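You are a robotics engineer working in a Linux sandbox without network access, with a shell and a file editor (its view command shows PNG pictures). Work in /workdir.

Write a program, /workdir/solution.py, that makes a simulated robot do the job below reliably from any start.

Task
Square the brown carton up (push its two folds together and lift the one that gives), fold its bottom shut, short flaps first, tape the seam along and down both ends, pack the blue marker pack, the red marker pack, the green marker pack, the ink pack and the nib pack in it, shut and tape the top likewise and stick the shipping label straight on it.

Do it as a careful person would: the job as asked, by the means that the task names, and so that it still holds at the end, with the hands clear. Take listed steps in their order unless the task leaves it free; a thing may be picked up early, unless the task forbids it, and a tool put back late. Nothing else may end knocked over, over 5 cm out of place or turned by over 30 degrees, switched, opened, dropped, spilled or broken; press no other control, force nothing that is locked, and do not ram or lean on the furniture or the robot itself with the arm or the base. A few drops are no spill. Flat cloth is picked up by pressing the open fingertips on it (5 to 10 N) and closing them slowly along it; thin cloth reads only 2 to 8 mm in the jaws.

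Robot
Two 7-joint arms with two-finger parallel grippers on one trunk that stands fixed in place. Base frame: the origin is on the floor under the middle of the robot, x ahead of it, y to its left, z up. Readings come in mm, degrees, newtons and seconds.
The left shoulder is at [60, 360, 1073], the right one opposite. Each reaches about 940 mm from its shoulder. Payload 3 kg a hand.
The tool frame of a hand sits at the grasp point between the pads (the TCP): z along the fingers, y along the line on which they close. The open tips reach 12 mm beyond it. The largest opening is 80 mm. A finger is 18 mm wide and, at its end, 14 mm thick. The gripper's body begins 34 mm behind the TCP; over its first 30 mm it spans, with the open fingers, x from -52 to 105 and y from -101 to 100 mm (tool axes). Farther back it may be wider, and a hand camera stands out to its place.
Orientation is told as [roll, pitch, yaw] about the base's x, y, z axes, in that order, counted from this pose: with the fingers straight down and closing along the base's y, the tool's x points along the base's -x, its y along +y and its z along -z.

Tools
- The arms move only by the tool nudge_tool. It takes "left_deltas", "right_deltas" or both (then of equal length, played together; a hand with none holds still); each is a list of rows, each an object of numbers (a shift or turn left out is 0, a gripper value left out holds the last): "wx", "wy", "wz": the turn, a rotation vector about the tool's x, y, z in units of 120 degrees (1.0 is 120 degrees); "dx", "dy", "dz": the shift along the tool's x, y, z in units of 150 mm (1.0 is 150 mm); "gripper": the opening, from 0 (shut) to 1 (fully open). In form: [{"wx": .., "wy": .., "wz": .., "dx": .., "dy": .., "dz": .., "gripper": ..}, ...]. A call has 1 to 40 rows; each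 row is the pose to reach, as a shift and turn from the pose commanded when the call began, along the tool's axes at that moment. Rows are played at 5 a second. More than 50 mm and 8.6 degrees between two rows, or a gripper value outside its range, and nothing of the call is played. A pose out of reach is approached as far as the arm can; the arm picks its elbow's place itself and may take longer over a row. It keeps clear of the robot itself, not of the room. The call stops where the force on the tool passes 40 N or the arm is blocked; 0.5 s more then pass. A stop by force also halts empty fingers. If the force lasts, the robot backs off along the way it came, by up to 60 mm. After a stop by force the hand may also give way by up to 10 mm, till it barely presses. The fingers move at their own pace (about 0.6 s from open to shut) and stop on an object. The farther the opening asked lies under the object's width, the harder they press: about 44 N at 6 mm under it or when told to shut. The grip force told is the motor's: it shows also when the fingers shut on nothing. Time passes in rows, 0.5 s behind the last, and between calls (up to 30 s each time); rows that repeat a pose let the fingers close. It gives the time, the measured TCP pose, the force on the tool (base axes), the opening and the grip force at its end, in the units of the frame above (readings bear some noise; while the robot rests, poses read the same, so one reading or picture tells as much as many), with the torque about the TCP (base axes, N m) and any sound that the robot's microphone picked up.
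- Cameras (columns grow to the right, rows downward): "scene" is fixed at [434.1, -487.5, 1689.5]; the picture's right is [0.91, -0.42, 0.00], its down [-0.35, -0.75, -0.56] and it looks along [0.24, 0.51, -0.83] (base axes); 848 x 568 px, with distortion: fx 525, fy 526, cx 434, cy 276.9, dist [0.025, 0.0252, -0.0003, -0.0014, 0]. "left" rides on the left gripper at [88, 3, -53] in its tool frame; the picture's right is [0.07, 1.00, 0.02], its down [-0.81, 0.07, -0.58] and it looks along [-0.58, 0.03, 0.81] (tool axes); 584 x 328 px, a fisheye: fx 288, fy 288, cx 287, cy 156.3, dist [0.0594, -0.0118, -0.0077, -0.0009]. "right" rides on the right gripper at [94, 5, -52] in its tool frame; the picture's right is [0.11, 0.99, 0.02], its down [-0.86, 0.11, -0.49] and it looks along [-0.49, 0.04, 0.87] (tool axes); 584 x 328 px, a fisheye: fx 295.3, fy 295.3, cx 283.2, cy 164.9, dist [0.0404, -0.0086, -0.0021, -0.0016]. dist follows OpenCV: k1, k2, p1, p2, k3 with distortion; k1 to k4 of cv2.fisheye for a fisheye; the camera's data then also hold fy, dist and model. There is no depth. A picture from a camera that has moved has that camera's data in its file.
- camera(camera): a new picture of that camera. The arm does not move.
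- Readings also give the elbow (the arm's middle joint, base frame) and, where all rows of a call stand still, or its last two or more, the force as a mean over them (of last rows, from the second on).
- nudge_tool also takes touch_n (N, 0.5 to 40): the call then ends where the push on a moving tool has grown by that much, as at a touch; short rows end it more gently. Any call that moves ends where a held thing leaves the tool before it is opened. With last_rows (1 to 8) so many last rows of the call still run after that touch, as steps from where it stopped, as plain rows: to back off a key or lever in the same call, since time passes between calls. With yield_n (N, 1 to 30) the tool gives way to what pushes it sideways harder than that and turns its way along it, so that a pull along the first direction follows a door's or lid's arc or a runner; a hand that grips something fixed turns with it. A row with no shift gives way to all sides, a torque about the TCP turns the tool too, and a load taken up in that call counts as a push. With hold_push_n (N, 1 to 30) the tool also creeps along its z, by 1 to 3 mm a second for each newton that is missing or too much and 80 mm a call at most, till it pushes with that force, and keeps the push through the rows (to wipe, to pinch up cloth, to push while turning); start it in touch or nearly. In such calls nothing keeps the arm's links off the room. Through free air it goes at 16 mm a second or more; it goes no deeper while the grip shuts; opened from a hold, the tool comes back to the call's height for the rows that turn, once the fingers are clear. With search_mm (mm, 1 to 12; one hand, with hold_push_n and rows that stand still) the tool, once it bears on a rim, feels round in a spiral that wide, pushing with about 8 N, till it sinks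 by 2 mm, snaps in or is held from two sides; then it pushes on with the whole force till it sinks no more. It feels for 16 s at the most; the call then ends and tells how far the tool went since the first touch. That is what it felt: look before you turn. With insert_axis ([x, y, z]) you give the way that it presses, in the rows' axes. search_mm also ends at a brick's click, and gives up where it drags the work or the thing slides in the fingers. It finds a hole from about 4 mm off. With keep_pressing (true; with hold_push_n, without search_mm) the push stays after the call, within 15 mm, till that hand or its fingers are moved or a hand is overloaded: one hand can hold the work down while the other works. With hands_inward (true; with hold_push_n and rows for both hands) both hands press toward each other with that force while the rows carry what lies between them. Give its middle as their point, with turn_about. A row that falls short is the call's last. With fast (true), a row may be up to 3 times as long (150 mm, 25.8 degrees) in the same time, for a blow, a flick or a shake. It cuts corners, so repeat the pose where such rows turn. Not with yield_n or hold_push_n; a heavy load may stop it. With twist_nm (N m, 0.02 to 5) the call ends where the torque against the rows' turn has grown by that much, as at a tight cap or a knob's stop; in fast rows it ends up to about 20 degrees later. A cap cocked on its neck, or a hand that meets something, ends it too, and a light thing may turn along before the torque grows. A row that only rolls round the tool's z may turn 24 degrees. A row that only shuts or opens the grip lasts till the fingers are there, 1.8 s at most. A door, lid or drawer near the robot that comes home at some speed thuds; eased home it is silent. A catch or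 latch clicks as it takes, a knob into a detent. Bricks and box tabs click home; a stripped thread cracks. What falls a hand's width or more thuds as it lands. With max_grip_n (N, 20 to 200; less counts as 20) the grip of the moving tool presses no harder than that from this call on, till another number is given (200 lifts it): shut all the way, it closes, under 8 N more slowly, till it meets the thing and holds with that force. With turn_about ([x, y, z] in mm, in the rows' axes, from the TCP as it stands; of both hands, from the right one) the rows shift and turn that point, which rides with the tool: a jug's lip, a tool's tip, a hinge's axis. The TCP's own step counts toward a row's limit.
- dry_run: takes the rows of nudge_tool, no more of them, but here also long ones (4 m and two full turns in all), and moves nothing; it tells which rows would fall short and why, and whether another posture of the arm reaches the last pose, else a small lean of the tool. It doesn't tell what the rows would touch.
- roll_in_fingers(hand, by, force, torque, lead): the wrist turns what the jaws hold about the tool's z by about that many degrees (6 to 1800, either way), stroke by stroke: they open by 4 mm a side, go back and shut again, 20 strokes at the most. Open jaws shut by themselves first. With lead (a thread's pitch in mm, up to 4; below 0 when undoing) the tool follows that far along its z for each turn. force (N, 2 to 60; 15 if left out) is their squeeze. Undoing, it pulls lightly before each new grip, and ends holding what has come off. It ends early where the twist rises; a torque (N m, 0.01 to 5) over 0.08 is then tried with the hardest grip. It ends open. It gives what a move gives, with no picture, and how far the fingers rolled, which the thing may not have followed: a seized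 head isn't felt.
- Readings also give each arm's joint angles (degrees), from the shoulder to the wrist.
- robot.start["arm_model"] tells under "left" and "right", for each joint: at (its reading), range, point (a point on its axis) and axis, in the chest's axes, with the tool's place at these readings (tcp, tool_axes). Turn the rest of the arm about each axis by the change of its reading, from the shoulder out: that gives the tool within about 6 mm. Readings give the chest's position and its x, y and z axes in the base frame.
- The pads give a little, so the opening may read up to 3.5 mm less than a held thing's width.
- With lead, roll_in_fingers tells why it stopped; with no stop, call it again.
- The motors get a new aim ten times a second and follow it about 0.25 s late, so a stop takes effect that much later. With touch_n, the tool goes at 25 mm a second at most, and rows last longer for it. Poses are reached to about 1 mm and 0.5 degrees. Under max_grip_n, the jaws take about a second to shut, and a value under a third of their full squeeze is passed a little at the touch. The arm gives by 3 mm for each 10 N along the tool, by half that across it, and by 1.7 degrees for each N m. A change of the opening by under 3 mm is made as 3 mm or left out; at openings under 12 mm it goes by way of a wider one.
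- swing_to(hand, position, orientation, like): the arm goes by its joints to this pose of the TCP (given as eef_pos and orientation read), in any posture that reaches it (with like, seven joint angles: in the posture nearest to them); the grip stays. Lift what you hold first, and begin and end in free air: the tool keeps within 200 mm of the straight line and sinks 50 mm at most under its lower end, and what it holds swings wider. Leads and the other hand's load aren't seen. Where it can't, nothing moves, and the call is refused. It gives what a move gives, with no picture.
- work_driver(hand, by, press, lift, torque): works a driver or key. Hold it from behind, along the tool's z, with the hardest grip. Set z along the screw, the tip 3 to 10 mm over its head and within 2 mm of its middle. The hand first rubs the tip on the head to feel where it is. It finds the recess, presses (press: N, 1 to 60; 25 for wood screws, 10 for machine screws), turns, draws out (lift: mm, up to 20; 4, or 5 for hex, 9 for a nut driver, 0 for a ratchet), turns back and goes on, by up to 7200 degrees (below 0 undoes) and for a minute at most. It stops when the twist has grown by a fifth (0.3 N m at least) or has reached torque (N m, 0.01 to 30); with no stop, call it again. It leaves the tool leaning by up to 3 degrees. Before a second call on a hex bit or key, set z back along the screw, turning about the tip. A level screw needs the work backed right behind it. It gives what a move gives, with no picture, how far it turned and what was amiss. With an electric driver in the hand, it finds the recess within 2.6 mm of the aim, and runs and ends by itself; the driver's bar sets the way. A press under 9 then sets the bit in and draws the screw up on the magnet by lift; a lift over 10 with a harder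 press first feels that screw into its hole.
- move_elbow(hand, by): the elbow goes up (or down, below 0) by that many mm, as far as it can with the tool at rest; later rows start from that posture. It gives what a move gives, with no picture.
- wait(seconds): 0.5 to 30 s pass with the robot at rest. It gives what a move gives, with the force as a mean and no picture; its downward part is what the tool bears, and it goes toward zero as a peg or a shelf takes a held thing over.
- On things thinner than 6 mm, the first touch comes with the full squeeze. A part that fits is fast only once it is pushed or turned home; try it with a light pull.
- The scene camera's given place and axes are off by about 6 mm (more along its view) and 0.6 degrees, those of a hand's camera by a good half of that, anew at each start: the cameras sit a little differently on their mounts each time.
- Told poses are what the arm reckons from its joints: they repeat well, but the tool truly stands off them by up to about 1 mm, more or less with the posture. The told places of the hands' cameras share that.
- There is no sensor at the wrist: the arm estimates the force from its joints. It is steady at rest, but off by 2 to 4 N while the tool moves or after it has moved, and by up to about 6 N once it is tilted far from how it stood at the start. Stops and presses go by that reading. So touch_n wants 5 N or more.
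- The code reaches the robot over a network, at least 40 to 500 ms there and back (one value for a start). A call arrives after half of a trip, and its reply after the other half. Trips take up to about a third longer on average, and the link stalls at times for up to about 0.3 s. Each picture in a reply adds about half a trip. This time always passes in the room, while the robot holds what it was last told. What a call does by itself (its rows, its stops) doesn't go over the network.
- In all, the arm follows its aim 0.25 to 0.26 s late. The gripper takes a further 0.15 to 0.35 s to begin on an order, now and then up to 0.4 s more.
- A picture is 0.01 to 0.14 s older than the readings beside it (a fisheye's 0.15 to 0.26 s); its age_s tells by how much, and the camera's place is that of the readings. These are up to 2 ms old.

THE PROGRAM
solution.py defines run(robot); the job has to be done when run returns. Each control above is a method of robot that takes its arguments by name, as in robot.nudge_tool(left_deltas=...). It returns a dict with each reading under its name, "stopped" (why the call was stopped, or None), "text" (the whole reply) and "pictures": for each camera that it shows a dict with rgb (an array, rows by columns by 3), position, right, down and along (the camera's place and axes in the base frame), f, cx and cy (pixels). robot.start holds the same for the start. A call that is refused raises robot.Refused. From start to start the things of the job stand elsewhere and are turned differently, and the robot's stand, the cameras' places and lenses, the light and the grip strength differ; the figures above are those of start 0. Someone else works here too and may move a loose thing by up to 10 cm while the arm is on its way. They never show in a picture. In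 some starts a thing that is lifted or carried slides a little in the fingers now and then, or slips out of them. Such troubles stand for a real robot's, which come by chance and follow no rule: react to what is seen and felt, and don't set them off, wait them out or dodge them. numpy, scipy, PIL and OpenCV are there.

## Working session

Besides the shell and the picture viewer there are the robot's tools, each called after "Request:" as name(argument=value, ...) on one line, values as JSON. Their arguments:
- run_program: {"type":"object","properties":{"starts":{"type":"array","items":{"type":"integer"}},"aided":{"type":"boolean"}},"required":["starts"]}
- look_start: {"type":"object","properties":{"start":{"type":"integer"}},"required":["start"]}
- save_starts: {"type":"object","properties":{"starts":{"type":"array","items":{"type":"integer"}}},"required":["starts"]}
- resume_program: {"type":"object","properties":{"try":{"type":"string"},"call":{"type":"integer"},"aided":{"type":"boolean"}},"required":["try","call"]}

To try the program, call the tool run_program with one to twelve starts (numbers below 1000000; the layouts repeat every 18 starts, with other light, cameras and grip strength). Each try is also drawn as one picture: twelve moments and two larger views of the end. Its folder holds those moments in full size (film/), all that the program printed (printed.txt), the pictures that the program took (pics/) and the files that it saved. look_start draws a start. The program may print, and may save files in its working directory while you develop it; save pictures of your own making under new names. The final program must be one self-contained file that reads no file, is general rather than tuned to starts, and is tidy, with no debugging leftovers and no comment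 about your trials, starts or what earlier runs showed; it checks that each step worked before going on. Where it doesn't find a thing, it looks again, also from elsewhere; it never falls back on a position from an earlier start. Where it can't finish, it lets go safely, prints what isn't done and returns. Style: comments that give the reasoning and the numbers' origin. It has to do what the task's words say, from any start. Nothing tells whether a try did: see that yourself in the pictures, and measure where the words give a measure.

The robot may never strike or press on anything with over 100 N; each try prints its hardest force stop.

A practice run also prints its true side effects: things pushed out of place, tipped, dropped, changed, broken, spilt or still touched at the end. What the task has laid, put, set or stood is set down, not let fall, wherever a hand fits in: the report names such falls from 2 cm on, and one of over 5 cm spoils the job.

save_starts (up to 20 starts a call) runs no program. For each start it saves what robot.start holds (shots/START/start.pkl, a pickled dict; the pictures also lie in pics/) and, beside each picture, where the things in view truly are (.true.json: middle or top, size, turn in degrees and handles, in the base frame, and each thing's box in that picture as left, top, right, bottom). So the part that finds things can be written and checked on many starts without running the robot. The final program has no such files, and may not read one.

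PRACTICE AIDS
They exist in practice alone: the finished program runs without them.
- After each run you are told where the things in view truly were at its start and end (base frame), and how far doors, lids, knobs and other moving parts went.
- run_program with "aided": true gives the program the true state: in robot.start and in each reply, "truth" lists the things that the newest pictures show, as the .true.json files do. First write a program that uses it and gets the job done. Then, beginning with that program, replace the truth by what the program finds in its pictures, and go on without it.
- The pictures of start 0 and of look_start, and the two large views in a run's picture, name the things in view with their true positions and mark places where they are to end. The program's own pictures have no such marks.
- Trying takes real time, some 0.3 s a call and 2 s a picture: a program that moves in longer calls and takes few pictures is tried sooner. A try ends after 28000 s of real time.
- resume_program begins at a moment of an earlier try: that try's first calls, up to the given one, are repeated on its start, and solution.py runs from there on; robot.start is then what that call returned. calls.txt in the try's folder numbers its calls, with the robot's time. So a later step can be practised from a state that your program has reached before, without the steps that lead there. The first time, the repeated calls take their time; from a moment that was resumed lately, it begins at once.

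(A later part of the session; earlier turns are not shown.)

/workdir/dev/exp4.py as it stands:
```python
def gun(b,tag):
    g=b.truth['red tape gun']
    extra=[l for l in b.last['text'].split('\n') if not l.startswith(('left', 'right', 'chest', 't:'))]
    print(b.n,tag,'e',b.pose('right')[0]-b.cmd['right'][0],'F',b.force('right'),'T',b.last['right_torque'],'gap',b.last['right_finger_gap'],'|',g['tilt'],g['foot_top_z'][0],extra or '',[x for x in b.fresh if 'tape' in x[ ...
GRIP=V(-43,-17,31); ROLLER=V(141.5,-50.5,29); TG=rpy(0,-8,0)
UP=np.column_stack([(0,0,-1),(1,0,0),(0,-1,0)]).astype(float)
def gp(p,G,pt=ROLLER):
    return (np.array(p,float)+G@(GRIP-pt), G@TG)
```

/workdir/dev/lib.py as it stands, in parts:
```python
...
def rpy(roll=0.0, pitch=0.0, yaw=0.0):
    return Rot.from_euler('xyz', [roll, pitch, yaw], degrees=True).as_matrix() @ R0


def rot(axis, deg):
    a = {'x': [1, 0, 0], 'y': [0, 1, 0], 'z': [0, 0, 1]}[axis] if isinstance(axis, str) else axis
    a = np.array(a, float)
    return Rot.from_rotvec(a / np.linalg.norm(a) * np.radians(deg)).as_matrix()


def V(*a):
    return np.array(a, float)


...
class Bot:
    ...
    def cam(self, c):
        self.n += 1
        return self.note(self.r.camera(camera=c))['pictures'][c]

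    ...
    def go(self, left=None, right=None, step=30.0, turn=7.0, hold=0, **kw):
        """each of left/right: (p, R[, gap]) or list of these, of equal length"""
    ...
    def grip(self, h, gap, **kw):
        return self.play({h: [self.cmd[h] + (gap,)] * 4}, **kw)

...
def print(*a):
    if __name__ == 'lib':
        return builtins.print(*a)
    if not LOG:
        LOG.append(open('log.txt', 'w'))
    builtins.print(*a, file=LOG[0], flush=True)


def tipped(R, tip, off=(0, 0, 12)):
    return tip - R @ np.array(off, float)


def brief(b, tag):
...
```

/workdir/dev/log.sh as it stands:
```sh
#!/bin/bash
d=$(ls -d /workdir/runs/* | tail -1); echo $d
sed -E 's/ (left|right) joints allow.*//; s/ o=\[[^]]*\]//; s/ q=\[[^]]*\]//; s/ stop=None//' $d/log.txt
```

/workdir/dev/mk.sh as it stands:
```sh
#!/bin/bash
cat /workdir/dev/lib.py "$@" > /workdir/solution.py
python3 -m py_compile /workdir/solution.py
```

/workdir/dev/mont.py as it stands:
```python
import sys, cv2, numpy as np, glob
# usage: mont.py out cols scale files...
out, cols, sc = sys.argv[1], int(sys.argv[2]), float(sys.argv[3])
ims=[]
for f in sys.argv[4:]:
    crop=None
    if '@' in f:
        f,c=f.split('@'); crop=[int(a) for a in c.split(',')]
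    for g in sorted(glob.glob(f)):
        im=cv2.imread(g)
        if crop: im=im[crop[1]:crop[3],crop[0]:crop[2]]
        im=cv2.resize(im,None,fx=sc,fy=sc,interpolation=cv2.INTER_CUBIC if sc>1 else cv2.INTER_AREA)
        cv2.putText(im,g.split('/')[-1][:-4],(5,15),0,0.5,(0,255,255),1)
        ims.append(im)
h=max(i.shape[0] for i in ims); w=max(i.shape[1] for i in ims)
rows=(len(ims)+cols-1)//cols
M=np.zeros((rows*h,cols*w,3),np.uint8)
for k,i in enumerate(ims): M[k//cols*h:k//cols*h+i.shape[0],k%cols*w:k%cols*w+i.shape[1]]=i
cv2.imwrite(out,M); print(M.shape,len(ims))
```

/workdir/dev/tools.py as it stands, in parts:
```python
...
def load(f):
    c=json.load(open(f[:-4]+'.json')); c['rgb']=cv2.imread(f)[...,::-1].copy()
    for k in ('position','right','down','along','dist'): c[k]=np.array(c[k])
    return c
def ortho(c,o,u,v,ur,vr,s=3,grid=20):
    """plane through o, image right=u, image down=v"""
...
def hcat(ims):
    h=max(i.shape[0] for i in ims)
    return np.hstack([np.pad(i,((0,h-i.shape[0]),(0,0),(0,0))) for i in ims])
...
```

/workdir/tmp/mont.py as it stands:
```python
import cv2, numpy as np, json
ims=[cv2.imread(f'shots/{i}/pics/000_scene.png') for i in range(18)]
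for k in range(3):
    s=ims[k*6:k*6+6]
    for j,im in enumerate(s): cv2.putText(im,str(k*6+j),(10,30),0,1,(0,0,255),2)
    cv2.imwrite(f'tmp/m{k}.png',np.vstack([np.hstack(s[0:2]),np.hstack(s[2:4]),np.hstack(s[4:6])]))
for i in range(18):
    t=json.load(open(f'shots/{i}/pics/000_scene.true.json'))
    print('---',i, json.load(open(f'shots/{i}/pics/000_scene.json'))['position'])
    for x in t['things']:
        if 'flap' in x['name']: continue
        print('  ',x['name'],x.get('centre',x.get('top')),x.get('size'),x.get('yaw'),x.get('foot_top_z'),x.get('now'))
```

Request:
resume_program(try="012_start4", call=27, aided=true)

```text
start 4: the program ran to its end; ended at 109 s after 11 calls; force stops 0; side effects: order carton back bottom is still touched; picture: runs/020_start4/film.png
truly, at the start (base frame, mm): brown carton middle [697.0, 52.0, 742.0], turned -89.0 degrees; marker pack middle [607.0, 320.0, 751.0], turned -87.0 degrees; brown carton inside top [652.0, 51.0, 818.0], turned -89.0 degrees; marker pack middle [704.0, 295.0, 751.0], turned -83.0 degrees; marker pack middle [810.0, 298.0, 751.0], turned -82.0 degrees; ink pack middle [891.0, 334.0, 760.0], turned -71.0 degrees; nib pack middle [883.0, 190.0, 760.0], turned -96.0 degrees; shipping label middle [764.0, -461.0, 815.0], turned -95.0 degrees; red tape gun middle [710.0, -317.0, 769.0], turned 1.0 degrees; brown carton back bottom flap middle [611.0, -100.0, 751.0], turned to 0.0 degrees (shut 90.0, open 0.0); brown carton back wall middle [700.0, -98.0, 751.0], turned to 178.0 degrees (shut 90.0, open 0.0); brown carton back top flap middle [789.0, -96.0, 751.0], turned to 0.0 degrees (shut 90.0, open 0.0); brown carton left bottom flap middle [611.0, 85.0, 748.0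], turned to 0.0 degrees (shut 90.0, open 0.0); brown carton front bottom flap middle [608.0, 50.0, 742.0], turned to 0.0 degrees (shut 90.0, open 0.0); brown carton left wall middle [696.0, 87.0, 748.0], turned to 2.0 degrees (shut 90.0, open 0.0); label feeder middle [789.0, -463.0, 777.0], turned -95.0 degrees
truly, at the end (base frame, mm): brown carton middle [495.0, -5.0, 922.0], turned -90.0 degrees; marker pack middle [607.0, 320.0, 751.0], turned -87.0 degrees; brown carton inside top [549.0, -5.0, 992.0], turned -90.0 degrees; marker pack middle [704.0, 298.0, 751.0], turned -84.0 degrees; marker pack middle [810.0, 298.0, 751.0], turned -82.0 degrees; ink pack middle [891.0, 334.0, 760.0], turned -71.0 degrees; nib pack middle [883.0, 190.0, 760.0], turned -96.0 degrees; shipping label middle [764.0, -461.0, 815.0], turned -95.0 degrees; brown carton back bottom flap middle [601.0, -40.0, 1061.0], turned to -2.2 degrees (shut 90.0, open 0.0); brown carton back wall middle [634.0, -39.0, 979.0], turned to 103.2 degrees (shut 90.0, open 0.0); brown carton right bottom flap middle [532.0, -135.0, 1027.0], turned to -0.0 degrees (shut 90.0, open 0.0); brown carton left bottom flap middle [532.0, 89.0, 1030.0], turned to 0.0 degrees (shut 90.0, open 0.0); brown carton front bottom flap middle [461.0, -6.0, 1004.0], turned to 0.0 degrees (shut 90.0, open 0.0); brown carton right wall middle [564.0, -134.0, 949.0], turned to 76.8 degrees (shut 90.0, open 0.0); brown carton left wall middle [565.0, 90.0, 952.0], turned to 76.8 degrees (shut 90.0, open 0.0); brown carton back top flap middle [668.0, -38.0, 896.0], turned to 0.0 degrees (shut 90.0, open 0.0)
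truly, parts that move: brown carton back bottom flap turns from 90 (shut) to 0 (open) degrees: 0 at the start, -2.2 to 0 on the way, -2.2 at the end; brown carton back wall turns from 90 (shut) to 0 (open) degrees: 178 at the start, 102.9 to 178 on the way, 103.2 at the end; brown carton back top flap turns from 90 (shut) to 0 (open) degrees: 0 at the start, 0 to 0 on the way, 0 at the end; brown carton left bottom flap turns from 90 (shut) to 0 (open) degrees: 0 at the start, 0 to 0 on the way, 0 at the end; brown carton front bottom flap turns from 90 (shut) to 0 (open) degrees: 0 at the start, 0 to 0 on the way, 0 at the end; brown carton left wall turns from 90 (shut) to 0 (open) degrees: 2 at the start, 2 to 77.1 on the way, 76.8 at the end; brown carton right wall turns from 90 (shut) to 0 (open) degrees: 77.1 at the start, 76.8 to 77.1 on the way, 76.8 at the end; brown carton right bottom flap turns from 90 (shut) to 0 (open) degrees: -0 at the start, -0 to -0 on the way, -0 at the end
```

```bash
cd /workdir && dev/log.sh; python3 dev/mont.py tmp/m.png 2 0.8 'runs/020_start4/pics/*.png'
```

```text
/workdir/runs/020_start4
[2]  t=90.0
    r p=[519.5, -39.6, 1081.0] err=[-0.5  0.4  1. ] F=[-1.4, 2.7, -1.0] gap=79.6
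3 pre t=92 lF=[-2,1,2] e=0.7 g=0.0 rF=[-2,2,0] e=0.6 g=49.7 c=[697,-5,742] yaw=-89 tilt=0 lw=77 rw=77
5 grip t=96 lF=[-2,1,1] e=0.7 g=0.0 rF=[-3,2,1] e=0.6 g=3.4 c=[696,-5,742] yaw=-89 tilt=0 lw=77 rw=77
6 30 t=99 lF=[-2,1,0] e=0.7 g=0.0 rF=[0,2,-2] e=0.4 g=3.4 c=[608,-6,813] yaw=-89 tilt=30 lw=77 rw=77
7 60 t=102 lF=[-2,1,1] e=0.7 g=0.0 rF=[0,1,-2] e=0.9 g=3.4 c=[519,-6,910] yaw=-90 tilt=59 lw=77 rw=77
8 90 t=106 lF=[-1,1,1] e=0.7 g=0.0 rF=[-2,0,0] e=0.4 g=3.4 c=[450,-6,966] yaw=-90 tilt=88 bb=-2 lw=77 rw=77
[8]  t=105.6
    r p=[596.7, -40.2, 1072.2] err=[-0.3 -0.2  0.2] F=[-1.6, -0.2, -0.2] gap=3.4
10 70 t=109 lF=[-1,1,2] e=0.7 g=0.0 rF=[1,-1,2] e=0.8 g=3.4 c=[495,-5,922] yaw=-90 tilt=68 bb=-2 lw=77 rw=77
[10]  t=109.1
    r p=[596.6, -39.6, 1072.5] err=[-0.4  0.4  0.5] F=[1.3, -1.3, 1.8] gap=3.4
(454, 1356, 3) 2
```

View /workdir/tmp/m.png

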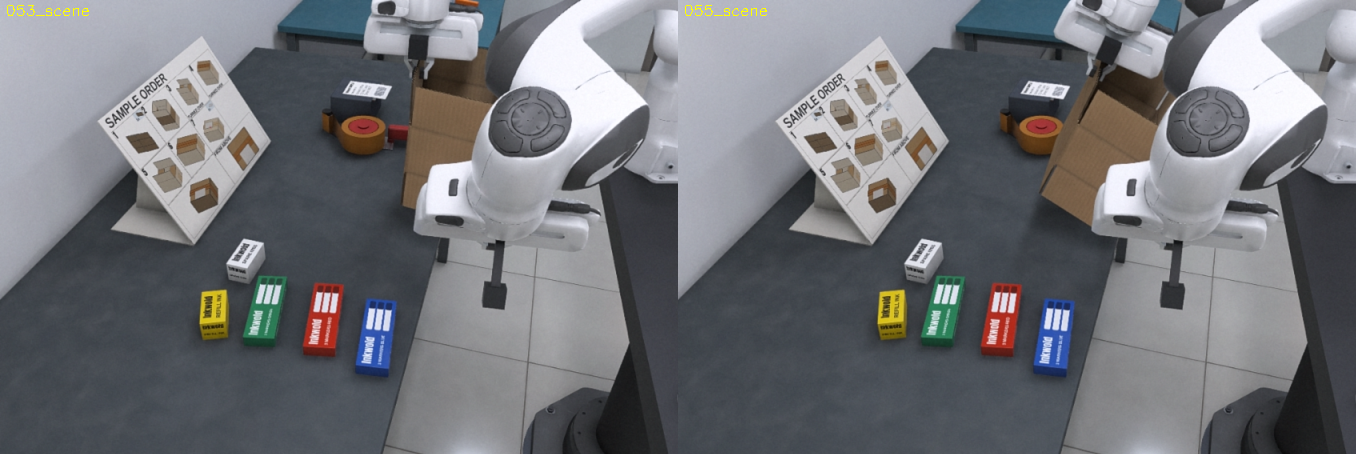

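```bash
cd /workdir
cat > dev/exp3.py <<'EOF'
def run(robot):
    b = Bot(robot)
    R=rpy(0,0,90)
    b.go(right=(V(715,-40,1000),R)); brief(b,'over')
    b.go(right=(V(715,-40,966),R),step=6,hold=3); brief(b,'down')
    b.grip('right',30); brief(b,'open')
    b.go(right=(V(715,-125,966),R)); b.grip('right',0); brief(b,'regrip')
    f=b.truth['brown carton left bottom flap']; print(f)
    H=V(*f['pivot']); ax=V(*f['axis']); ax/=np.linalg.norm(ax)
    n=np.cross(ax,V(0,0,1))   # inward
    print(n)
    RL=rot(ax,-35)@rpy(0,0,np.degrees(np.arctan2(n[1],n[0]))+90)
    def at(a,r=58,off=7):
        return (tipped(RL,H+rot(ax,a)@(V(0,0,r)-off*n),(0,0,8)),RL,0)
    b.go(left=(at(0,off=40)[0]+V(0,0,80),RL)); b.go(left=at(0,off=30),hold=3); brief(b,'pre')
    for a in (0,10,20,40,60,75,90):
        b.go(left=at(a),hold=4,step=6); brief(b,f'a{a}')
    b.cam('scene')
    for a in (75,60,45,30,15,0):
        b.go(left=at(a),hold=4,step=6); brief(b,f'a{a}')
EOF
dev/mk.sh dev/exp4.py dev/exp3.py
```

```text
(no output)
```

Request:
resume_program(try="020_start4", call=35, aided=true)

```text
start 4: the program ran to its end; ended at 147 s after 21 calls; force stops 0; side effects: order carton back bottom is still touched; picture: runs/021_start4/film.png
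truly, at the start (base frame, mm): brown carton middle [697.0, 52.0, 742.0], turned -89.0 degrees; marker pack middle [607.0, 320.0, 751.0], turned -87.0 degrees; brown carton inside top [652.0, 51.0, 818.0], turned -89.0 degrees; marker pack middle [704.0, 295.0, 751.0], turned -83.0 degrees; marker pack middle [810.0, 298.0, 751.0], turned -82.0 degrees; ink pack middle [891.0, 334.0, 760.0], turned -71.0 degrees; nib pack middle [883.0, 190.0, 760.0], turned -96.0 degrees; shipping label middle [764.0, -461.0, 815.0], turned -95.0 degrees; red tape gun middle [710.0, -317.0, 769.0], turned 1.0 degrees; brown carton back bottom flap middle [611.0, -100.0, 751.0], turned to 0.0 degrees (shut 90.0, open 0.0); brown carton back wall middle [700.0, -98.0, 751.0], turned to 178.0 degrees (shut 90.0, open 0.0); brown carton back top flap middle [789.0, -96.0, 751.0], turned to 0.0 degrees (shut 90.0, open 0.0); brown carton left bottom flap middle [611.0, 85.0, 748.0], turned to 0.0 degrees (shut 90.0, open 0.0); brown carton front bottom flap middle [608.0, 50.0, 742.0], turned to 0.0 degrees (shut 90.0, open 0.0); brown carton left wall middle [696.0, 87.0, 748.0], turned to 2.0 degrees (shut 90.0, open 0.0); label feeder middle [789.0, -463.0, 777.0], turned -95.0 degrees
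truly, at the end (base frame, mm): brown carton middle [561.0, -31.0, 866.0], turned -90.0 degrees; marker pack middle [607.0, 320.0, 751.0], turned -87.0 degrees; marker pack middle [704.0, 298.0, 751.0], turned -84.0 degrees; marker pack middle [810.0, 298.0, 751.0], turned -82.0 degrees; ink pack middle [891.0, 334.0, 760.0], turned -71.0 degrees; nib pack middle [883.0, 190.0, 760.0], turned -96.0 degrees; brown carton left bottom flap middle [637.0, 47.0, 938.0], turned to 50.5 degrees (shut 90.0, open 0.0); brown carton right bottom flap middle [638.0, -147.0, 951.0], turned to -0.0 degrees (shut 90.0, open 0.0); brown carton back bottom flap middle [715.0, -39.0, 955.0], turned to -0.2 degrees (shut 90.0, open 0.0); brown carton left wall middle [638.0, 77.0, 866.0], turned to 86.7 degrees (shut 90.0, open 0.0); brown carton right wall middle [638.0, -147.0, 866.0], turned to 86.7 degrees (shut 90.0, open 0.0); brown carton back wall middle [715.0, -39.0, 866.0], turned to 93.3 degrees (shut 90.0, open 0.0); brown carton front bottom flap middle [561.0, -31.0, 955.0], turned to -0.0 degrees (shut 90.0, open 0.0); brown carton left top flap middle [638.0, 77.0, 782.0], turned to 0.0 degrees (shut 90.0, open 0.0); brown carton right top flap middle [638.0, -147.0, 782.0], turned to -0.0 degrees (shut 90.0, open 0.0); brown carton back top flap middle [714.0, -39.0, 778.0], turned to 0.5 degrees (shut 90.0, open 0.0)
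truly, parts that move: brown carton back bottom flap turns from 90 (shut) to 0 (open) degrees: 0 at the start, -2.1 to 0 on the way, -0.2 at the end; brown carton back wall turns from 90 (shut) to 0 (open) degrees: 178 at the start, 88.5 to 178 on the way, 93.3 at the end; brown carton back top flap turns from 90 (shut) to 0 (open) degrees: 0 at the start, 0 to 0.5 on the way, 0.5 at the end; brown carton left bottom flap turns from 90 (shut) to 0 (open) degrees: 0 at the start, 0 to 96.5 on the way, 50.5 at the end; brown carton front bottom flap turns from 90 (shut) to 0 (open) degrees: 0 at the start, 0 to 0 on the way, -0 at the end; brown carton left wall turns from 90 (shut) to 0 (open) degrees: 2 at the start, 2 to 91.5 on the way, 86.7 at the end; brown carton right wall turns from 90 (shut) to 0 (open) degrees: 77.1 at the start, 76 to 91.5 on the way, 86.7 at the end; brown carton right bottom flap turns from 90 (shut) to 0 (open) degrees: -0 at the start, -0 to -0 on the way, -0 at the end
```

```bash
cd /workdir && dev/log.sh; python3 dev/mont.py tmp/m.png 2 0.8 'runs/021_start4/pics/*.png'
```

```text
/workdir/runs/021_start4
1 over t=107 lF=[-1,0,1] e=0.2 g=0.0 rF=[0,-1,1] e=1.4 g=3.4 c=[567,-4,893] yaw=-90 tilt=88 bb=-2 lw=77 rw=77
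2 down t=110 lF=[-1,0,1] e=0.1 g=0.0 rF=[1,1,7] e=2.4 g=3.4 c=[565,-4,867] yaw=-90 tilt=90 lw=77 rw=77
3 open t=112 lF=[-1,1,1] e=0.1 g=0.0 rF=[0,0,4] e=2.1 g=30.4 c=[565,-4,866] yaw=-90 tilt=90 lw=76 rw=76
5 regrip t=115 lF=[-2,2,2] e=0.1 g=0.0 rF=[0,0,2] e=1.2 g=3.4 c=[565,-4,866] yaw=-90 tilt=90 bw=104 rw=76
{'name': 'brown carton left bottom flap', 'centre': [640.0, 90.0, 951.0], 'handles': [[663.0, 84.0, 981.0]], 'moves': 'turns', 'axis': [0.97, -0.24, 0.0], 'pivot': [640.0, 90.0, 913.0], 'now': 0.0, 'shut_open': [90.0, 0.0]}
[-0.2 -1.   0. ]
7 pre t=120 lF=[-1,2,2] e=0.9 g=0.0 rF=[0,-1,2] e=0.4 g=3.4 c=[566,-3,866] yaw=-90 tilt=90 lw=76 rw=76
8 a0 t=122 lF=[-1,2,1] e=1.0 g=0.0 rF=[0,-1,2] e=0.5 g=3.4 c=[563,-15,866] yaw=-90 tilt=90 lb=2 lw=80 rw=80
9 a10 t=124 lF=[-2,2,1] e=1.1 g=0.0 rF=[-1,-2,2] e=0.5 g=3.4 c=[560,-33,866] yaw=-90 tilt=90 lb=4 lw=87 rw=87
10 a20 t=126 lF=[-1,4,3] e=1.0 g=0.0 rF=[-1,-2,2] e=0.7 g=3.4 c=[559,-46,866] yaw=-89 tilt=90 lb=7 lw=92 rw=92
11 a40 t=128 lF=[0,5,5] e=2.9 g=0.0 rF=[-2,-3,2] e=0.9 g=3.4 c=[558,-47,866] yaw=-89 tilt=90 lb=24 lw=91 rw=91
12 a60 t=130 lF=[2,3,6] e=2.8 g=0.0 rF=[-2,-3,2] e=0.9 g=3.4 c=[558,-47,866] yaw=-89 tilt=90 lb=44 lw=91 rw=91
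13 a75 t=132 lF=[2,2,10] e=4.3 g=0.0 rF=[-2,-2,2] e=0.8 g=3.4 c=[558,-47,867] yaw=-88 tilt=90 lb=62 lw=91 rw=91
14 a90 t=134 lF=[2,0,10] e=3.8 g=0.0 rF=[-3,-1,2] e=0.8 g=3.4 c=[557,-47,867] yaw=-88 tilt=90 lb=96 lw=91 rw=91
16 a75 t=137 lF=[1,1,2] e=1.1 g=0.0 rF=[-2,-2,2] e=0.7 g=3.4 c=[557,-42,867] yaw=-88 tilt=90 lb=72 lw=89 rw=89
17 a60 t=139 lF=[-2,0,0] e=1.0 g=0.0 rF=[-2,-1,2] e=0.3 g=3.4 c=[561,-37,866] yaw=-90 tilt=90 lb=51 lw=89 rw=89
18 a45 t=141 lF=[-3,0,0] e=1.2 g=0.0 rF=[-1,-1,2] e=0.5 g=3.4 c=[561,-33,866] yaw=-90 tilt=90 lb=50 lw=87 rw=87
19 a30 t=143 lF=[-2,0,0] e=1.1 g=0.0 rF=[-1,-1,2] e=0.5 g=3.4 c=[561,-31,866] yaw=-90 tilt=90 lb=50 lw=87 rw=87
20 a15 t=145 lF=[-2,0,1] e=1.0 g=0.0 rF=[-1,-1,2] e=0.5 g=3.4 c=[561,-31,866] yaw=-90 tilt=90 lb=50 lw=87 rw=87
21 a0 t=147 lF=[-2,0,1] e=1.0 g=0.0 rF=[-1,-1,2] e=0.5 g=3.4 c=[561,-31,866] yaw=-90 tilt=90 lb=50 lw=87 rw=87
(454, 1356, 3) 1
```

View /workdir/tmp/m.png

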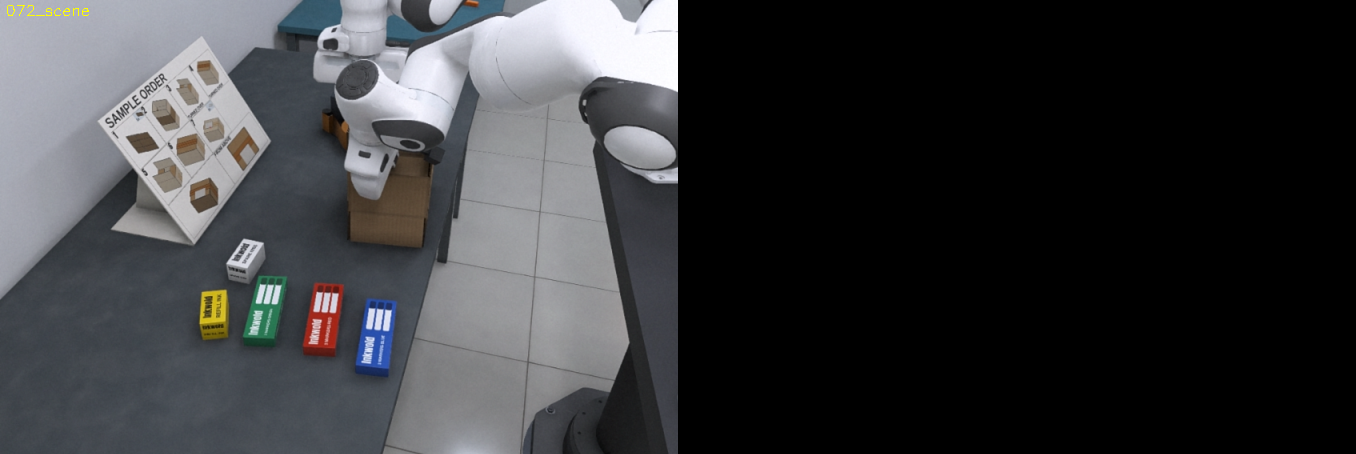

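```bash
cd /workdir
cat > tmp/t.py <<'EOF'
import sys; sys.path.insert(0,'dev')
from tools import *
P=json.load(open('runs/003_start6/poses.json'))
ims=[]
for f,(p,R) in zip(sorted(glob.glob('runs/003_start6/pics/00[359]_scene.png')),P):
    c=load(f); R=np.array(R); p=np.array(p)
    k=np.argmin(np.abs(R[:,:2].T@c['along']))
    ims.append(ortho(c,p,R[:,k],R[:,2],(-140,140),(-200,40),s=2))
cv2.imwrite('tmp/m.png',hcat(ims))
EOF
python3 tmp/t.py
```

```text
(no output)
```

View /workdir/tmp/m.png

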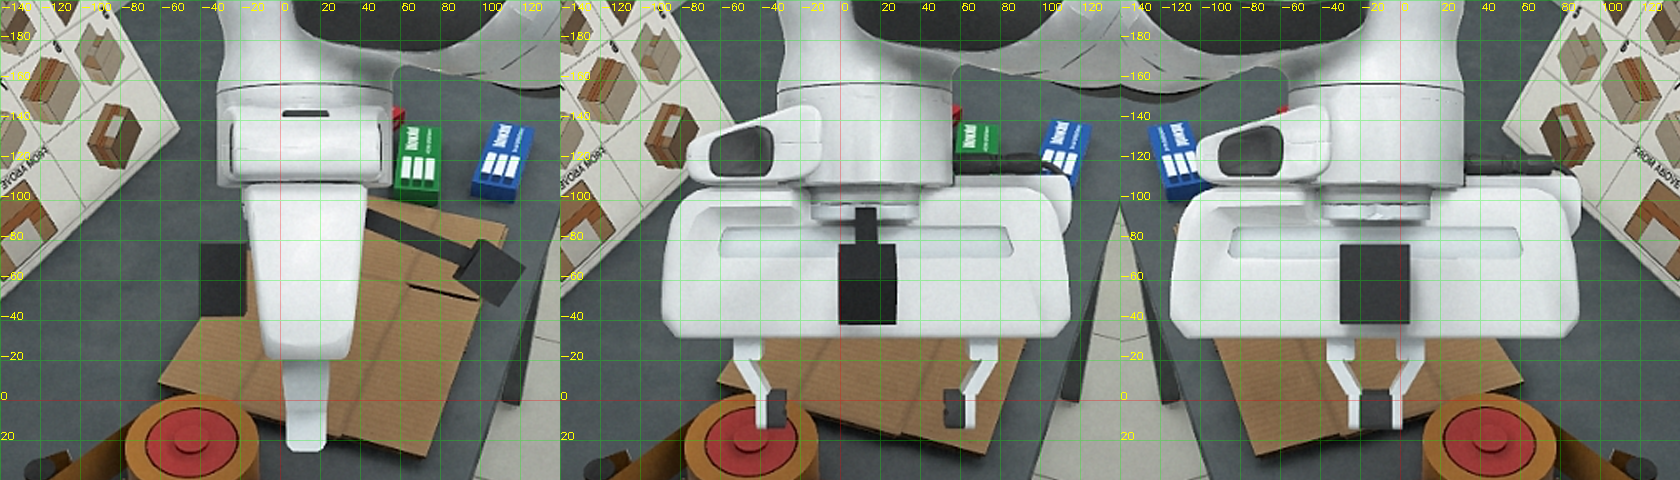

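```bash
cd /workdir && cat > dev/exp5.py <<'EOF'
def short_path(H, n, R, depth=11):
    """H hinge point, n inward unit"""
    Z=V(0,0,1); out=[]
    for a in range(0,91,10):
        s,c=np.sin(np.radians(a)),np.cos(np.radians(a)); r=58
        out.append((tipped(R,H+n*(r*s-3.5*c-14)+Z*(r*c+3.5*s)),R))
    out.append((tipped(R,H+n*36-Z*depth),R))
    return out
def long_path(H,n,R,r=50,top=90,a0=0):
    Z=V(0,0,1); out=[]
    for a in list(range(a0,top,10))+[top]:
        s,c=np.sin(np.radians(a)),np.cos(np.radians(a))
        d=n*s+Z*c; m=-n*c+Z*s
        e=min((R@V(k*9,0,12) for k in(-1,1)),key=lambda e:e@m)
        tip=R@V(0,0,12)
        out.append((H+d*r+m*(3.5+(tip-e)@m)-tip,R))
    return out
EOF
cat > dev/exp3.py <<'EOF'
def run(robot):
    b = Bot(robot)
    R=rpy(0,0,0)
    b.go(right=(V(630,-115,1010),R)); brief(b,'over')
    b.go(right=(V(630,-115,967),R),step=6,hold=3); brief(b,'down')
    b.grip('right',30); brief(b,'open')
    b.go(right=(V(540,-115,972),rpy(0,-25,0))); b.grip('right',0); brief(b,'regrip')
    c=V(630,-38,740)
    RL=rpy(0,0,-90)
    P=short_path(c+V(110,25,173),V(-1,0,0),RL)
    b.go(left=(P[0][0]+V(35,0,60),RL,0)); b.go(left=(P[0][0]+V(35,0,0),RL),hold=3); brief(b,'pre')
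    for k in (1,4,7,10,11):
        b.go(left=P[max(0,k-3) if k<11 else 10:k],hold=4,step=6); brief(b,f'k{k}')
    b.cam('scene')
    b.go(left=(P[-1][0]+V(0,0,140),RL)); brief(b,'up')
    f=b.truth['brown carton front bottom flap']; print(f['centre'])
    p=V(*f['centre'])+V(90,0,17)
    b.go(left=(p+V(0,0,70),rpy(),40)); b.go(left=(p,rpy()),step=10); b.grip('left',0); brief(b,'pinch')
    b.grip('right',30); b.go(right=(V(520,-115,1060),None))
    RR=rpy(0,0,90)
    P=short_path(c+V(-110,-25,173),V(1,0,0),RR)
    b.go(right=(P[0][0]+V(-25,0,80),RR,0)); b.go(right=(P[0][0]+V(-25,0,0),RR),hold=3); brief(b,'pre')
    for k in (1,4,7,10,11):
        b.go(right=P[max(0,k-3) if k<11 else 10:k],hold=4,step=6); brief(b,f'k{k}')
    b.cam('scene')
    b.go(right=(P[-1][0]+V(-20,0,140),RR)); brief(b,'up')
    b.grip('left',30); b.go(left=(p+V(0,0,80),None)); brief(b,'free')
    RL=rot('x',-40)@RL; RR=rot('x',40)@RR
    PL=long_path(c+V(0,75.25,177),V(0,-1,0),RL); PR=long_path(c+V(0,-75.25,177),V(0,1,0),RR)
    b.go(left=(PL[0][0]+V(0,30,80),RL,80),right=(PR[0][0]+V(0,-30,80),RR,80))
    b.go(left=(PL[0][0]+V(0,30,0),RL),right=(PR[0][0]+V(0,-30,0),RR),hold=3); brief(b,'pre')
    for k in range(10):
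        b.go(left=PL[k],right=PR[k],hold=3,step=5); brief(b,f'k{k}')
        if b.last['stopped']: break
    b.cam('scene')
EOF
dev/mk.sh dev/exp4.py dev/exp5.py dev/exp3.py
```

```text
(no output)
```

Request:
resume_program(try="020_start4", call=35, aided=true)

```text
start 4: the program crashed; ended at 122 s after 6 calls; force stops 0; side effects: order carton back bottom is still touched; picture: runs/022_start4/film.png
truly, at the start (base frame, mm): brown carton middle [697.0, 52.0, 742.0], turned -89.0 degrees; marker pack middle [607.0, 320.0, 751.0], turned -87.0 degrees; brown carton inside top [652.0, 51.0, 818.0], turned -89.0 degrees; marker pack middle [704.0, 295.0, 751.0], turned -83.0 degrees; marker pack middle [810.0, 298.0, 751.0], turned -82.0 degrees; ink pack middle [891.0, 334.0, 760.0], turned -71.0 degrees; nib pack middle [883.0, 190.0, 760.0], turned -96.0 degrees; shipping label middle [764.0, -461.0, 815.0], turned -95.0 degrees; red tape gun middle [710.0, -317.0, 769.0], turned 1.0 degrees; brown carton back bottom flap middle [611.0, -100.0, 751.0], turned to 0.0 degrees (shut 90.0, open 0.0); brown carton back wall middle [700.0, -98.0, 751.0], turned to 178.0 degrees (shut 90.0, open 0.0); brown carton back top flap middle [789.0, -96.0, 751.0], turned to 0.0 degrees (shut 90.0, open 0.0); brown carton left bottom flap middle [611.0, 85.0, 748.0], turned to 0.0 degrees (shut 90.0, open 0.0); brown carton front bottom flap middle [608.0, 50.0, 742.0], turned to 0.0 degrees (shut 90.0, open 0.0); brown carton left wall middle [696.0, 87.0, 748.0], turned to 2.0 degrees (shut 90.0, open 0.0); label feeder middle [789.0, -463.0, 777.0], turned -95.0 degrees
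truly, at the end (base frame, mm): brown carton middle [658.0, 34.0, 867.0], turned 180.0 degrees; marker pack middle [607.0, 320.0, 751.0], turned -87.0 degrees; marker pack middle [704.0, 298.0, 751.0], turned -84.0 degrees; marker pack middle [810.0, 298.0, 751.0], turned -82.0 degrees; ink pack middle [891.0, 334.0, 760.0], turned -71.0 degrees; nib pack middle [883.0, 190.0, 760.0], turned -96.0 degrees; shipping label middle [764.0, -461.0, 815.0], turned -95.0 degrees; brown carton right bottom flap middle [527.0, -40.0, 951.0], turned to -1.1 degrees (shut 90.0, open 0.0); brown carton back bottom flap middle [620.0, -115.0, 955.0], turned to -0.0 degrees (shut 90.0, open 0.0); brown carton left bottom flap middle [751.0, -41.0, 951.0], turned to 0.0 degrees (shut 90.0, open 0.0); brown carton right wall middle [527.0, -40.0, 867.0], turned to 75.3 degrees (shut 90.0, open 0.0); brown carton back wall middle [620.0, -115.0, 866.0], turned to 104.7 degrees (shut 90.0, open 0.0); brown carton front bottom flap middle [658.0, 34.0, 955.0], turned to 0.0 degrees (shut 90.0, open 0.0); brown carton left wall middle [751.0, -41.0, 867.0], turned to 75.3 degrees (shut 90.0, open 0.0); brown carton right top flap middle [528.0, -40.0, 782.0], turned to -0.0 degrees (shut 90.0, open 0.0); brown carton back top flap middle [620.0, -115.0, 778.0], turned to -0.0 degrees (shut 90.0, open 0.0)
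truly, parts that move: brown carton back bottom flap turns from 90 (shut) to 0 (open) degrees: 0 at the start, -2 to 0.2 on the way, -0 at the end; brown carton back wall turns from 90 (shut) to 0 (open) degrees: 178 at the start, 103.2 to 178 on the way, 104.7 at the end; brown carton back top flap turns from 90 (shut) to 0 (open) degrees: 0 at the start, -0.1 to 0 on the way, -0 at the end; brown carton left bottom flap turns from 90 (shut) to 0 (open) degrees: 0 at the start, 0 to 0 on the way, 0 at the end; brown carton front bottom flap turns from 90 (shut) to 0 (open) degrees: 0 at the start, 0 to 0 on the way, 0 at the end; brown carton left wall turns from 90 (shut) to 0 (open) degrees: 2 at the start, 2 to 76.8 on the way, 75.3 at the end; brown carton right bottom flap turns from 90 (shut) to 0 (open) degrees: -0 at the start, -1.1 to -0 on the way, -1.1 at the end; brown carton right wall turns from 90 (shut) to 0 (open) degrees: 76.8 at the start, 75.3 to 76.8 on the way, 75.3 at the end
Traceback (most recent call last):
  File "solution.py", line 238, in run
    b.go(left=(P[0][0]+V(35,0,60),RL,0)); b.go(left=(P[0][0]+V(35,0,0),RL),hold=3); brief(b,'pre')
    ~~~~^^^^^^^^^^^^^^^^^^^^^^^^^^^^^^^^
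  File "solution.py", line 125, in go
    return self.play(rows, **kw)
           ~~~~~~~~~^^^^^^^^^^^^
  File "solution.py", line 99, in play
    raise RuntimeError('out of reach')
RuntimeError: out of reach
```

```bash
cd /workdir && dev/log.sh; python3 dev/mont.py tmp/m.png 3 0.6 'runs/022_start4/pics/*.png'
```

```text
/workdir/runs/022_start4
1 over t=109 lF=[-1,1,1] e=0.0 g=0.0 rF=[0,0,2] e=0.4 g=3.4 c=[665,32,903] yaw=-180 tilt=88 bb=-2 lw=77 rw=77
2 down t=112 lF=[-1,1,1] e=0.1 g=0.0 rF=[0,0,6] e=1.3 g=3.4 c=[664,35,867] yaw=-180 tilt=90 lw=77 rw=77
3 open t=114 lF=[-1,1,1] e=0.0 g=0.0 rF=[0,-1,3] e=0.8 g=30.4 c=[664,35,866] yaw=-180 tilt=90 lw=77 rw=77
5 regrip t=117 lF=[-2,1,1] e=0.0 g=0.0 rF=[0,1,1] e=1.2 g=3.4 c=[657,34,866] yaw=180 tilt=90 bw=104 rw=76
[6] REACH t=121.4
    l p=[768.5, 14.6, 1042.7] err=[ 318.3 -384.9   -7.6] F=[-0.2, -0.5, 0.2] gap=0.0
    r p=[539.2, -115.1, 972.9] err=[-0.8 -0.1  0.9] F=[-1.6, 0.2, 0.6] gap=3.4 left hand out of reach, approached as far as the arm can: row 17 (row 17: the arm is stretched; short by 8.0 mm and 0.0 degrees) |Traceback (most recent call last):
  File "/workdir/dev/mont.py", line 15, in <module>
    h=max(i.shape[0] for i in ims); w=max(i.shape[1] for i in ims)
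ValueError: max() iterable argument is empty
```

View /workdir/tmp/m.png

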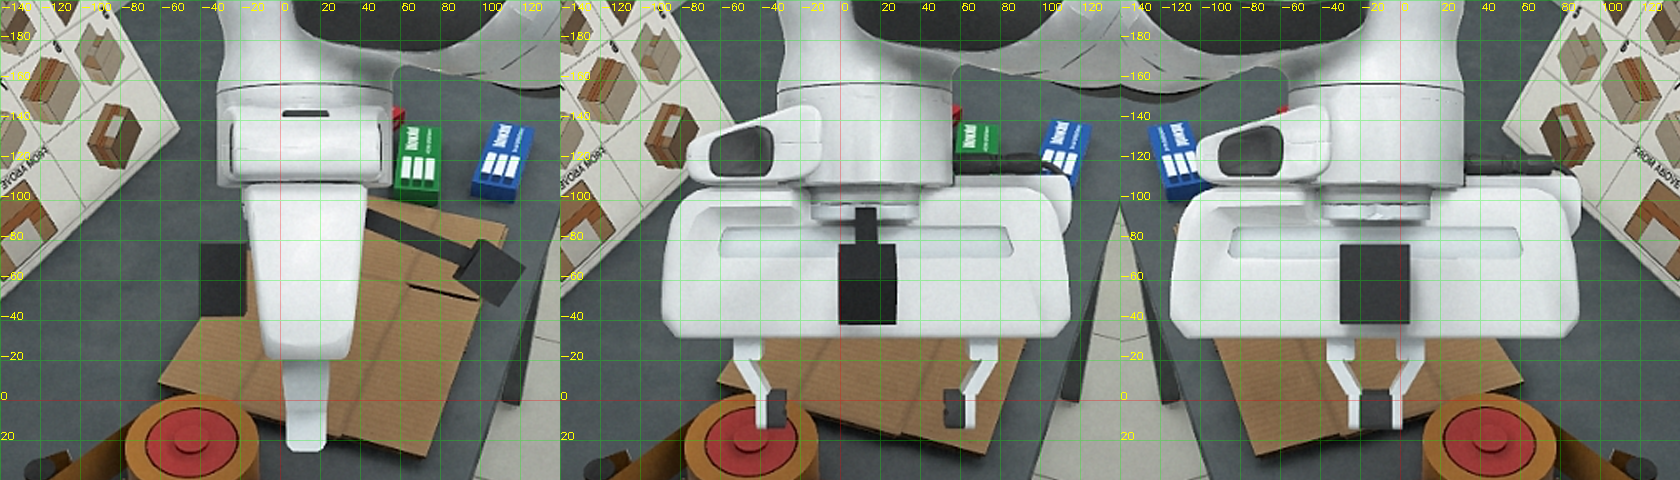

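```bash
cd /workdir && python3 - <<'EOF'
s=open('dev/exp3.py').read()
s=s.replace('-115','-57').replace('c=V(630,-38,740)','c=V(630,20,740)').replace('V(540,-57,972),rpy(0,-25,0)','V(550,-57,974),rpy(0,-15,0)')
s=s.replace("P=short_path(c+V(110,25,173),V(-1,0,0),RL)","P=short_path(c+V(110,15,173),V(-1,0,0),RL); RF=rot('y',-12)@RL").replace("V(35,0,60),RL,0","V(35,0,60),RF,0").replace("V(35,0,0),RL","V(35,0,0),RF")
open('dev/exp3.py','w').write(s)
EOF
cat > dev/see.sh <<'EOF'
#!/bin/bash
# usage: see.sh cols scale [glob]
d=$(ls -d /workdir/runs/* | tail -1); /workdir/dev/log.sh; rm -f /workdir/tmp/m.png
python3 /workdir/dev/mont.py /workdir/tmp/m.png $1 $2 "$d/pics/${3:-*.png}" 2>&1 | tail -1
EOF
chmod +x dev/see.sh; dev/mk.sh dev/exp4.py dev/exp5.py dev/exp3.py
```

```text
(no output)
```

Request:
resume_program(try="020_start4", call=35, aided=true)

```text
start 4: the program crashed; ended at 165 s after 28 calls; force stops 5, the hardest at 44 N; side effects: order carton left bottom is still touched; order carton front bottom is still touched; picture: runs/023_start4/film.png
truly, at the start (base frame, mm): brown carton middle [697.0, 52.0, 742.0], turned -89.0 degrees; marker pack middle [607.0, 320.0, 751.0], turned -87.0 degrees; brown carton inside top [652.0, 51.0, 818.0], turned -89.0 degrees; marker pack middle [704.0, 295.0, 751.0], turned -83.0 degrees; marker pack middle [810.0, 298.0, 751.0], turned -82.0 degrees; ink pack middle [891.0, 334.0, 760.0], turned -71.0 degrees; nib pack middle [883.0, 190.0, 760.0], turned -96.0 degrees; shipping label middle [764.0, -461.0, 815.0], turned -95.0 degrees; red tape gun middle [710.0, -317.0, 769.0], turned 1.0 degrees; brown carton back bottom flap middle [611.0, -100.0, 751.0], turned to 0.0 degrees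 (shut 90.0, open 0.0); brown carton back wall middle [700.0, -98.0, 751.0], turned to 178.0 degrees (shut 90.0, open 0.0); brown carton back top flap middle [789.0, -96.0, 751.0], turned to 0.0 degrees (shut 90.0, open 0.0); brown carton left bottom flap middle [611.0, 85.0, 748.0], turned to 0.0 degrees (shut 90.0, open 0.0); brown carton front bottom flap middle [608.0, 50.0, 742.0], turned to 0.0 degrees (shut 90.0, open 0.0); brown carton left wall middle [696.0, 87.0, 748.0], turned to 2.0 degrees (shut 90.0, open 0.0); label feeder middle [789.0, -463.0, 777.0], turned -95.0 degrees
truly, at the end (base frame, mm): brown carton middle [657.0, 93.0, 867.0], turned -180.0 degrees; marker pack middle [607.0, 320.0, 751.0], turned -87.0 degrees; brown carton inside top [657.0, 16.0, 911.0], turned -180.0 degrees; marker pack middle [704.0, 298.0, 751.0], turned -84.0 degrees; marker pack middle [810.0, 298.0, 751.0], turned -82.0 degrees; ink pack middle [891.0, 334.0, 760.0], turned -71.0 degrees; nib pack middle [883.0, 190.0, 760.0], turned -96.0 degrees; shipping label middle [764.0, -461.0, 815.0], turned -95.0 degrees; brown carton front bottom flap middle [657.0, 95.0, 955.0], turned to -3.2 degrees (shut 90.0, open 0.0); brown carton left bottom flap middle [771.0, 16.0, 950.0], turned to 17.3 degrees (shut 90.0, open 0.0); brown carton right bottom flap middle [569.0, 19.0, 950.0], turned to 16.1 degrees (shut 90.0, open 0.0); brown carton left wall middle [782.0, 18.0, 866.0], turned to 99.7 degrees (shut 90.0, open 0.0); brown carton back bottom flap middle [683.0, -60.0, 955.0], turned to -1.5 degrees (shut 90.0, open 0.0); brown carton right wall middle [558.0, 16.0, 867.0], turned to 99.7 degrees (shut 90.0, open 0.0); brown carton back wall middle [683.0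, -59.0, 867.0], turned to 80.3 degrees (shut 90.0, open 0.0); brown carton left top flap middle [782.0, 18.0, 782.0], turned to 0.0 degrees (shut 90.0, open 0.0)
truly, parts that move: brown carton back bottom flap turns from 90 (shut) to 0 (open) degrees: 0 at the start, -7.7 to 0 on the way, -1.5 at the end; brown carton back wall turns from 90 (shut) to 0 (open) degrees: 178 at the start, 76 to 178 on the way, 80.3 at the end; brown carton back top flap turns from 90 (shut) to 0 (open) degrees: 0 at the start, 0 to 2.8 on the way, 0.8 at the end; brown carton left bottom flap turns from 90 (shut) to 0 (open) degrees: 0 at the start, 0 to 36 on the way, 17.3 at the end; brown carton front bottom flap turns from 90 (shut) to 0 (open) degrees: 0 at the start, -4.6 to 0 on the way, -3.2 at the end; brown carton left wall turns from 90 (shut) to 0 (open) degrees: 2 at the start, 2 to 104 on the way, 99.7 at the end; brown carton right bottom flap turns from 90 (shut) to 0 (open) degrees: -0 at the start, -0 to 35.3 on the way, 16.1 at the end; brown carton right wall turns from 90 (shut) to 0 (open) degrees: 76.8 at the start, 75.9 to 104 on the way, 99.7 at the end
Traceback (most recent call last):
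  File "solution.py", line 253, in run
    b.go(right=(P[-1][0]+V(-20,0,140),RR)); brief(b,'up')
    ~~~~^^^^^^^^^^^^^^^^^^^^^^^^^^^^^^^^^^
  File "solution.py", line 125, in go
    return self.play(rows, **kw)
           ~~~~~~~~~^^^^^^^^^^^^
  File "solution.py", line 99, in play
    raise RuntimeError('out of reach')
RuntimeError: out of reach
```

```bash
cd /workdir && dev/see.sh 3 0.6
```

```text
/workdir/runs/023_start4
1 over t=109 lF=[-2,1,1] e=0.1 g=0.0 rF=[1,0,2] e=1.1 g=3.4 c=[664,91,903] yaw=-180 tilt=88 bb=-2 lw=77 rw=77
2 down t=112 lF=[-2,1,1] e=0.1 g=0.0 rF=[1,0,6] e=1.3 g=3.4 c=[664,93,867] yaw=-180 tilt=90 lw=76 rw=76
3 open t=114 lF=[-2,1,1] e=0.0 g=0.0 rF=[-1,0,2] e=0.2 g=30.4 c=[664,93,866] yaw=-180 tilt=90 lw=76 rw=76
5 regrip t=117 lF=[-2,2,1] e=0.1 g=0.0 rF=[0,-1,1] e=0.9 g=3.4 c=[665,92,866] yaw=180 tilt=90 bw=104 rw=76
7 pre t=123 lF=[-1,0,0] e=0.7 g=0.0 rF=[-2,0,1] e=0.4 g=3.4 c=[667,92,866] yaw=180 tilt=90 lw=76 rw=76
8 k1 t=126 lF=[2,0,1] e=0.7 g=0.0 rF=[-2,-1,2] e=0.4 g=3.4 c=[638,97,866] yaw=180 tilt=90 lb=5 lw=87 rw=87
9 k4 t=128 lF=[4,0,2] e=1.3 g=0.0 rF=[-3,-1,1] e=1.1 g=3.4 c=[599,95,866] yaw=-180 tilt=90 lb=11 lw=101 rw=101
10 k7 t=131 lF=[10,1,24] e=15.0 g=0.0 rF=[-7,-4,2] e=1.9 g=3.6 c=[593,97,866] yaw=-179 tilt=90 bb=-4 lb=26 lw=103 rw=103
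11 k10 t=132 STOP stopped in row 5 (left hand): the force on the tool passed its limit at 44 N (the readings are from after the stop); the commanded pose is now the measured one lF=[9,3,4] e=0.0 g=8.6 rF=[-10,-4,4] e=3.0 g=4.4 c=[586,99,866] yaw=-178 tilt=90 bb=-8 lb=36 lw=104 rw=104
12 k11 t=134 STOP stopped in row 7 (left hand): the force on the tool passed its limit at 42 N (the readings are from after the stop); the commanded pose is now the measured one lF=[5,2,5] e=0.0 g=0.0 rF=[-7,-1,4] e=3.4 g=3.9 c=[591,98,866] yaw=-178 tilt=90 bb=-7 lb=36 lw=103 rw=103
14 up t=136 lF=[0,0,-1] e=3.6 g=0.0 rF=[0,2,4] e=2.8 g=3.4 c=[649,95,867] yaw=180 tilt=90 bb=-2 lb=16 lw=83 rw=83
[649.0, 95.0, 956.0]
17 pinch t=143 lF=[0,1,6] e=1.0 g=2.6 rF=[0,1,4] e=4.4 g=3.4 c=[653,92,866] yaw=179 tilt=90 bb=-2 bt=3 lb=18 lw=82 rw=82
21 pre t=152 lF=[-1,-1,6] e=1.1 g=2.6 rF=[0,-1,1] e=4.2 g=0.0 c=[653,90,867] yaw=180 tilt=90 lb=18 lw=81 rw=81
22 k1 t=154 lF=[0,0,6] e=1.2 g=2.6 rF=[-1,0,1] e=4.2 g=0.0 c=[653,90,867] yaw=180 tilt=90 lb=18 lw=81 rw=81
23 k4 t=157 lF=[1,0,6] e=1.1 g=2.6 rF=[-1,0,5] e=4.5 g=0.0 c=[653,91,866] yaw=180 tilt=90 lb=18 lw=90 rb=8 rw=90
24 k7 t=160 lF=[1,1,5] e=0.6 g=2.6 rF=[-7,1,11] e=6.4 g=0.0 c=[653,90,866] yaw=180 tilt=90 lb=17 lw=99 rb=19 rw=99
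25 k10 t=161 STOP stopped in row 7 (right hand): the force on the tool passed its limit at 43 N (the readings are from after the stop); the commanded pose is now the measured one lF=[2,2,2] e=7.6 g=2.6 rF=[-3,0,5] e=0.0 g=0.0 c=[657,91,867] yaw=-180 tilt=90 fb=-4 lb=17 lw=100 rb=35 rw=100
26 k11 t=163 STOP stopped in row 7 (right hand): the force on the tool passed its limit at 41 N (the readings are from after the stop); the commanded pose is now the measured one lF=[4,0,2] e=9.8 g=2.6 rF=[-4,-1,6] e=0.0 g=0.0 c=[659,92,866] yaw=-179 tilt=90 fb=-5 lb=18 lw=101 rb=34 rw=101
[28] REACH t=164.9
    l p=[744.1, 97.3, 998.4] err=[4.7 6.4 0.6] F=[-1.5, 1.3, 4.1] gap=2.6
    r p=[538.6, -4.4, 1045.0] err=[-24.6  -0.3  98.6] F=[0.4, -0.6, 2.2] gap=0.0 right hand out of reach, approached as far as the arm can: row 4 (row 4: the arm would meet the other arm; short by 7.0 mm and 0.0 degrees) |
(341, 1527, 3) 2
```

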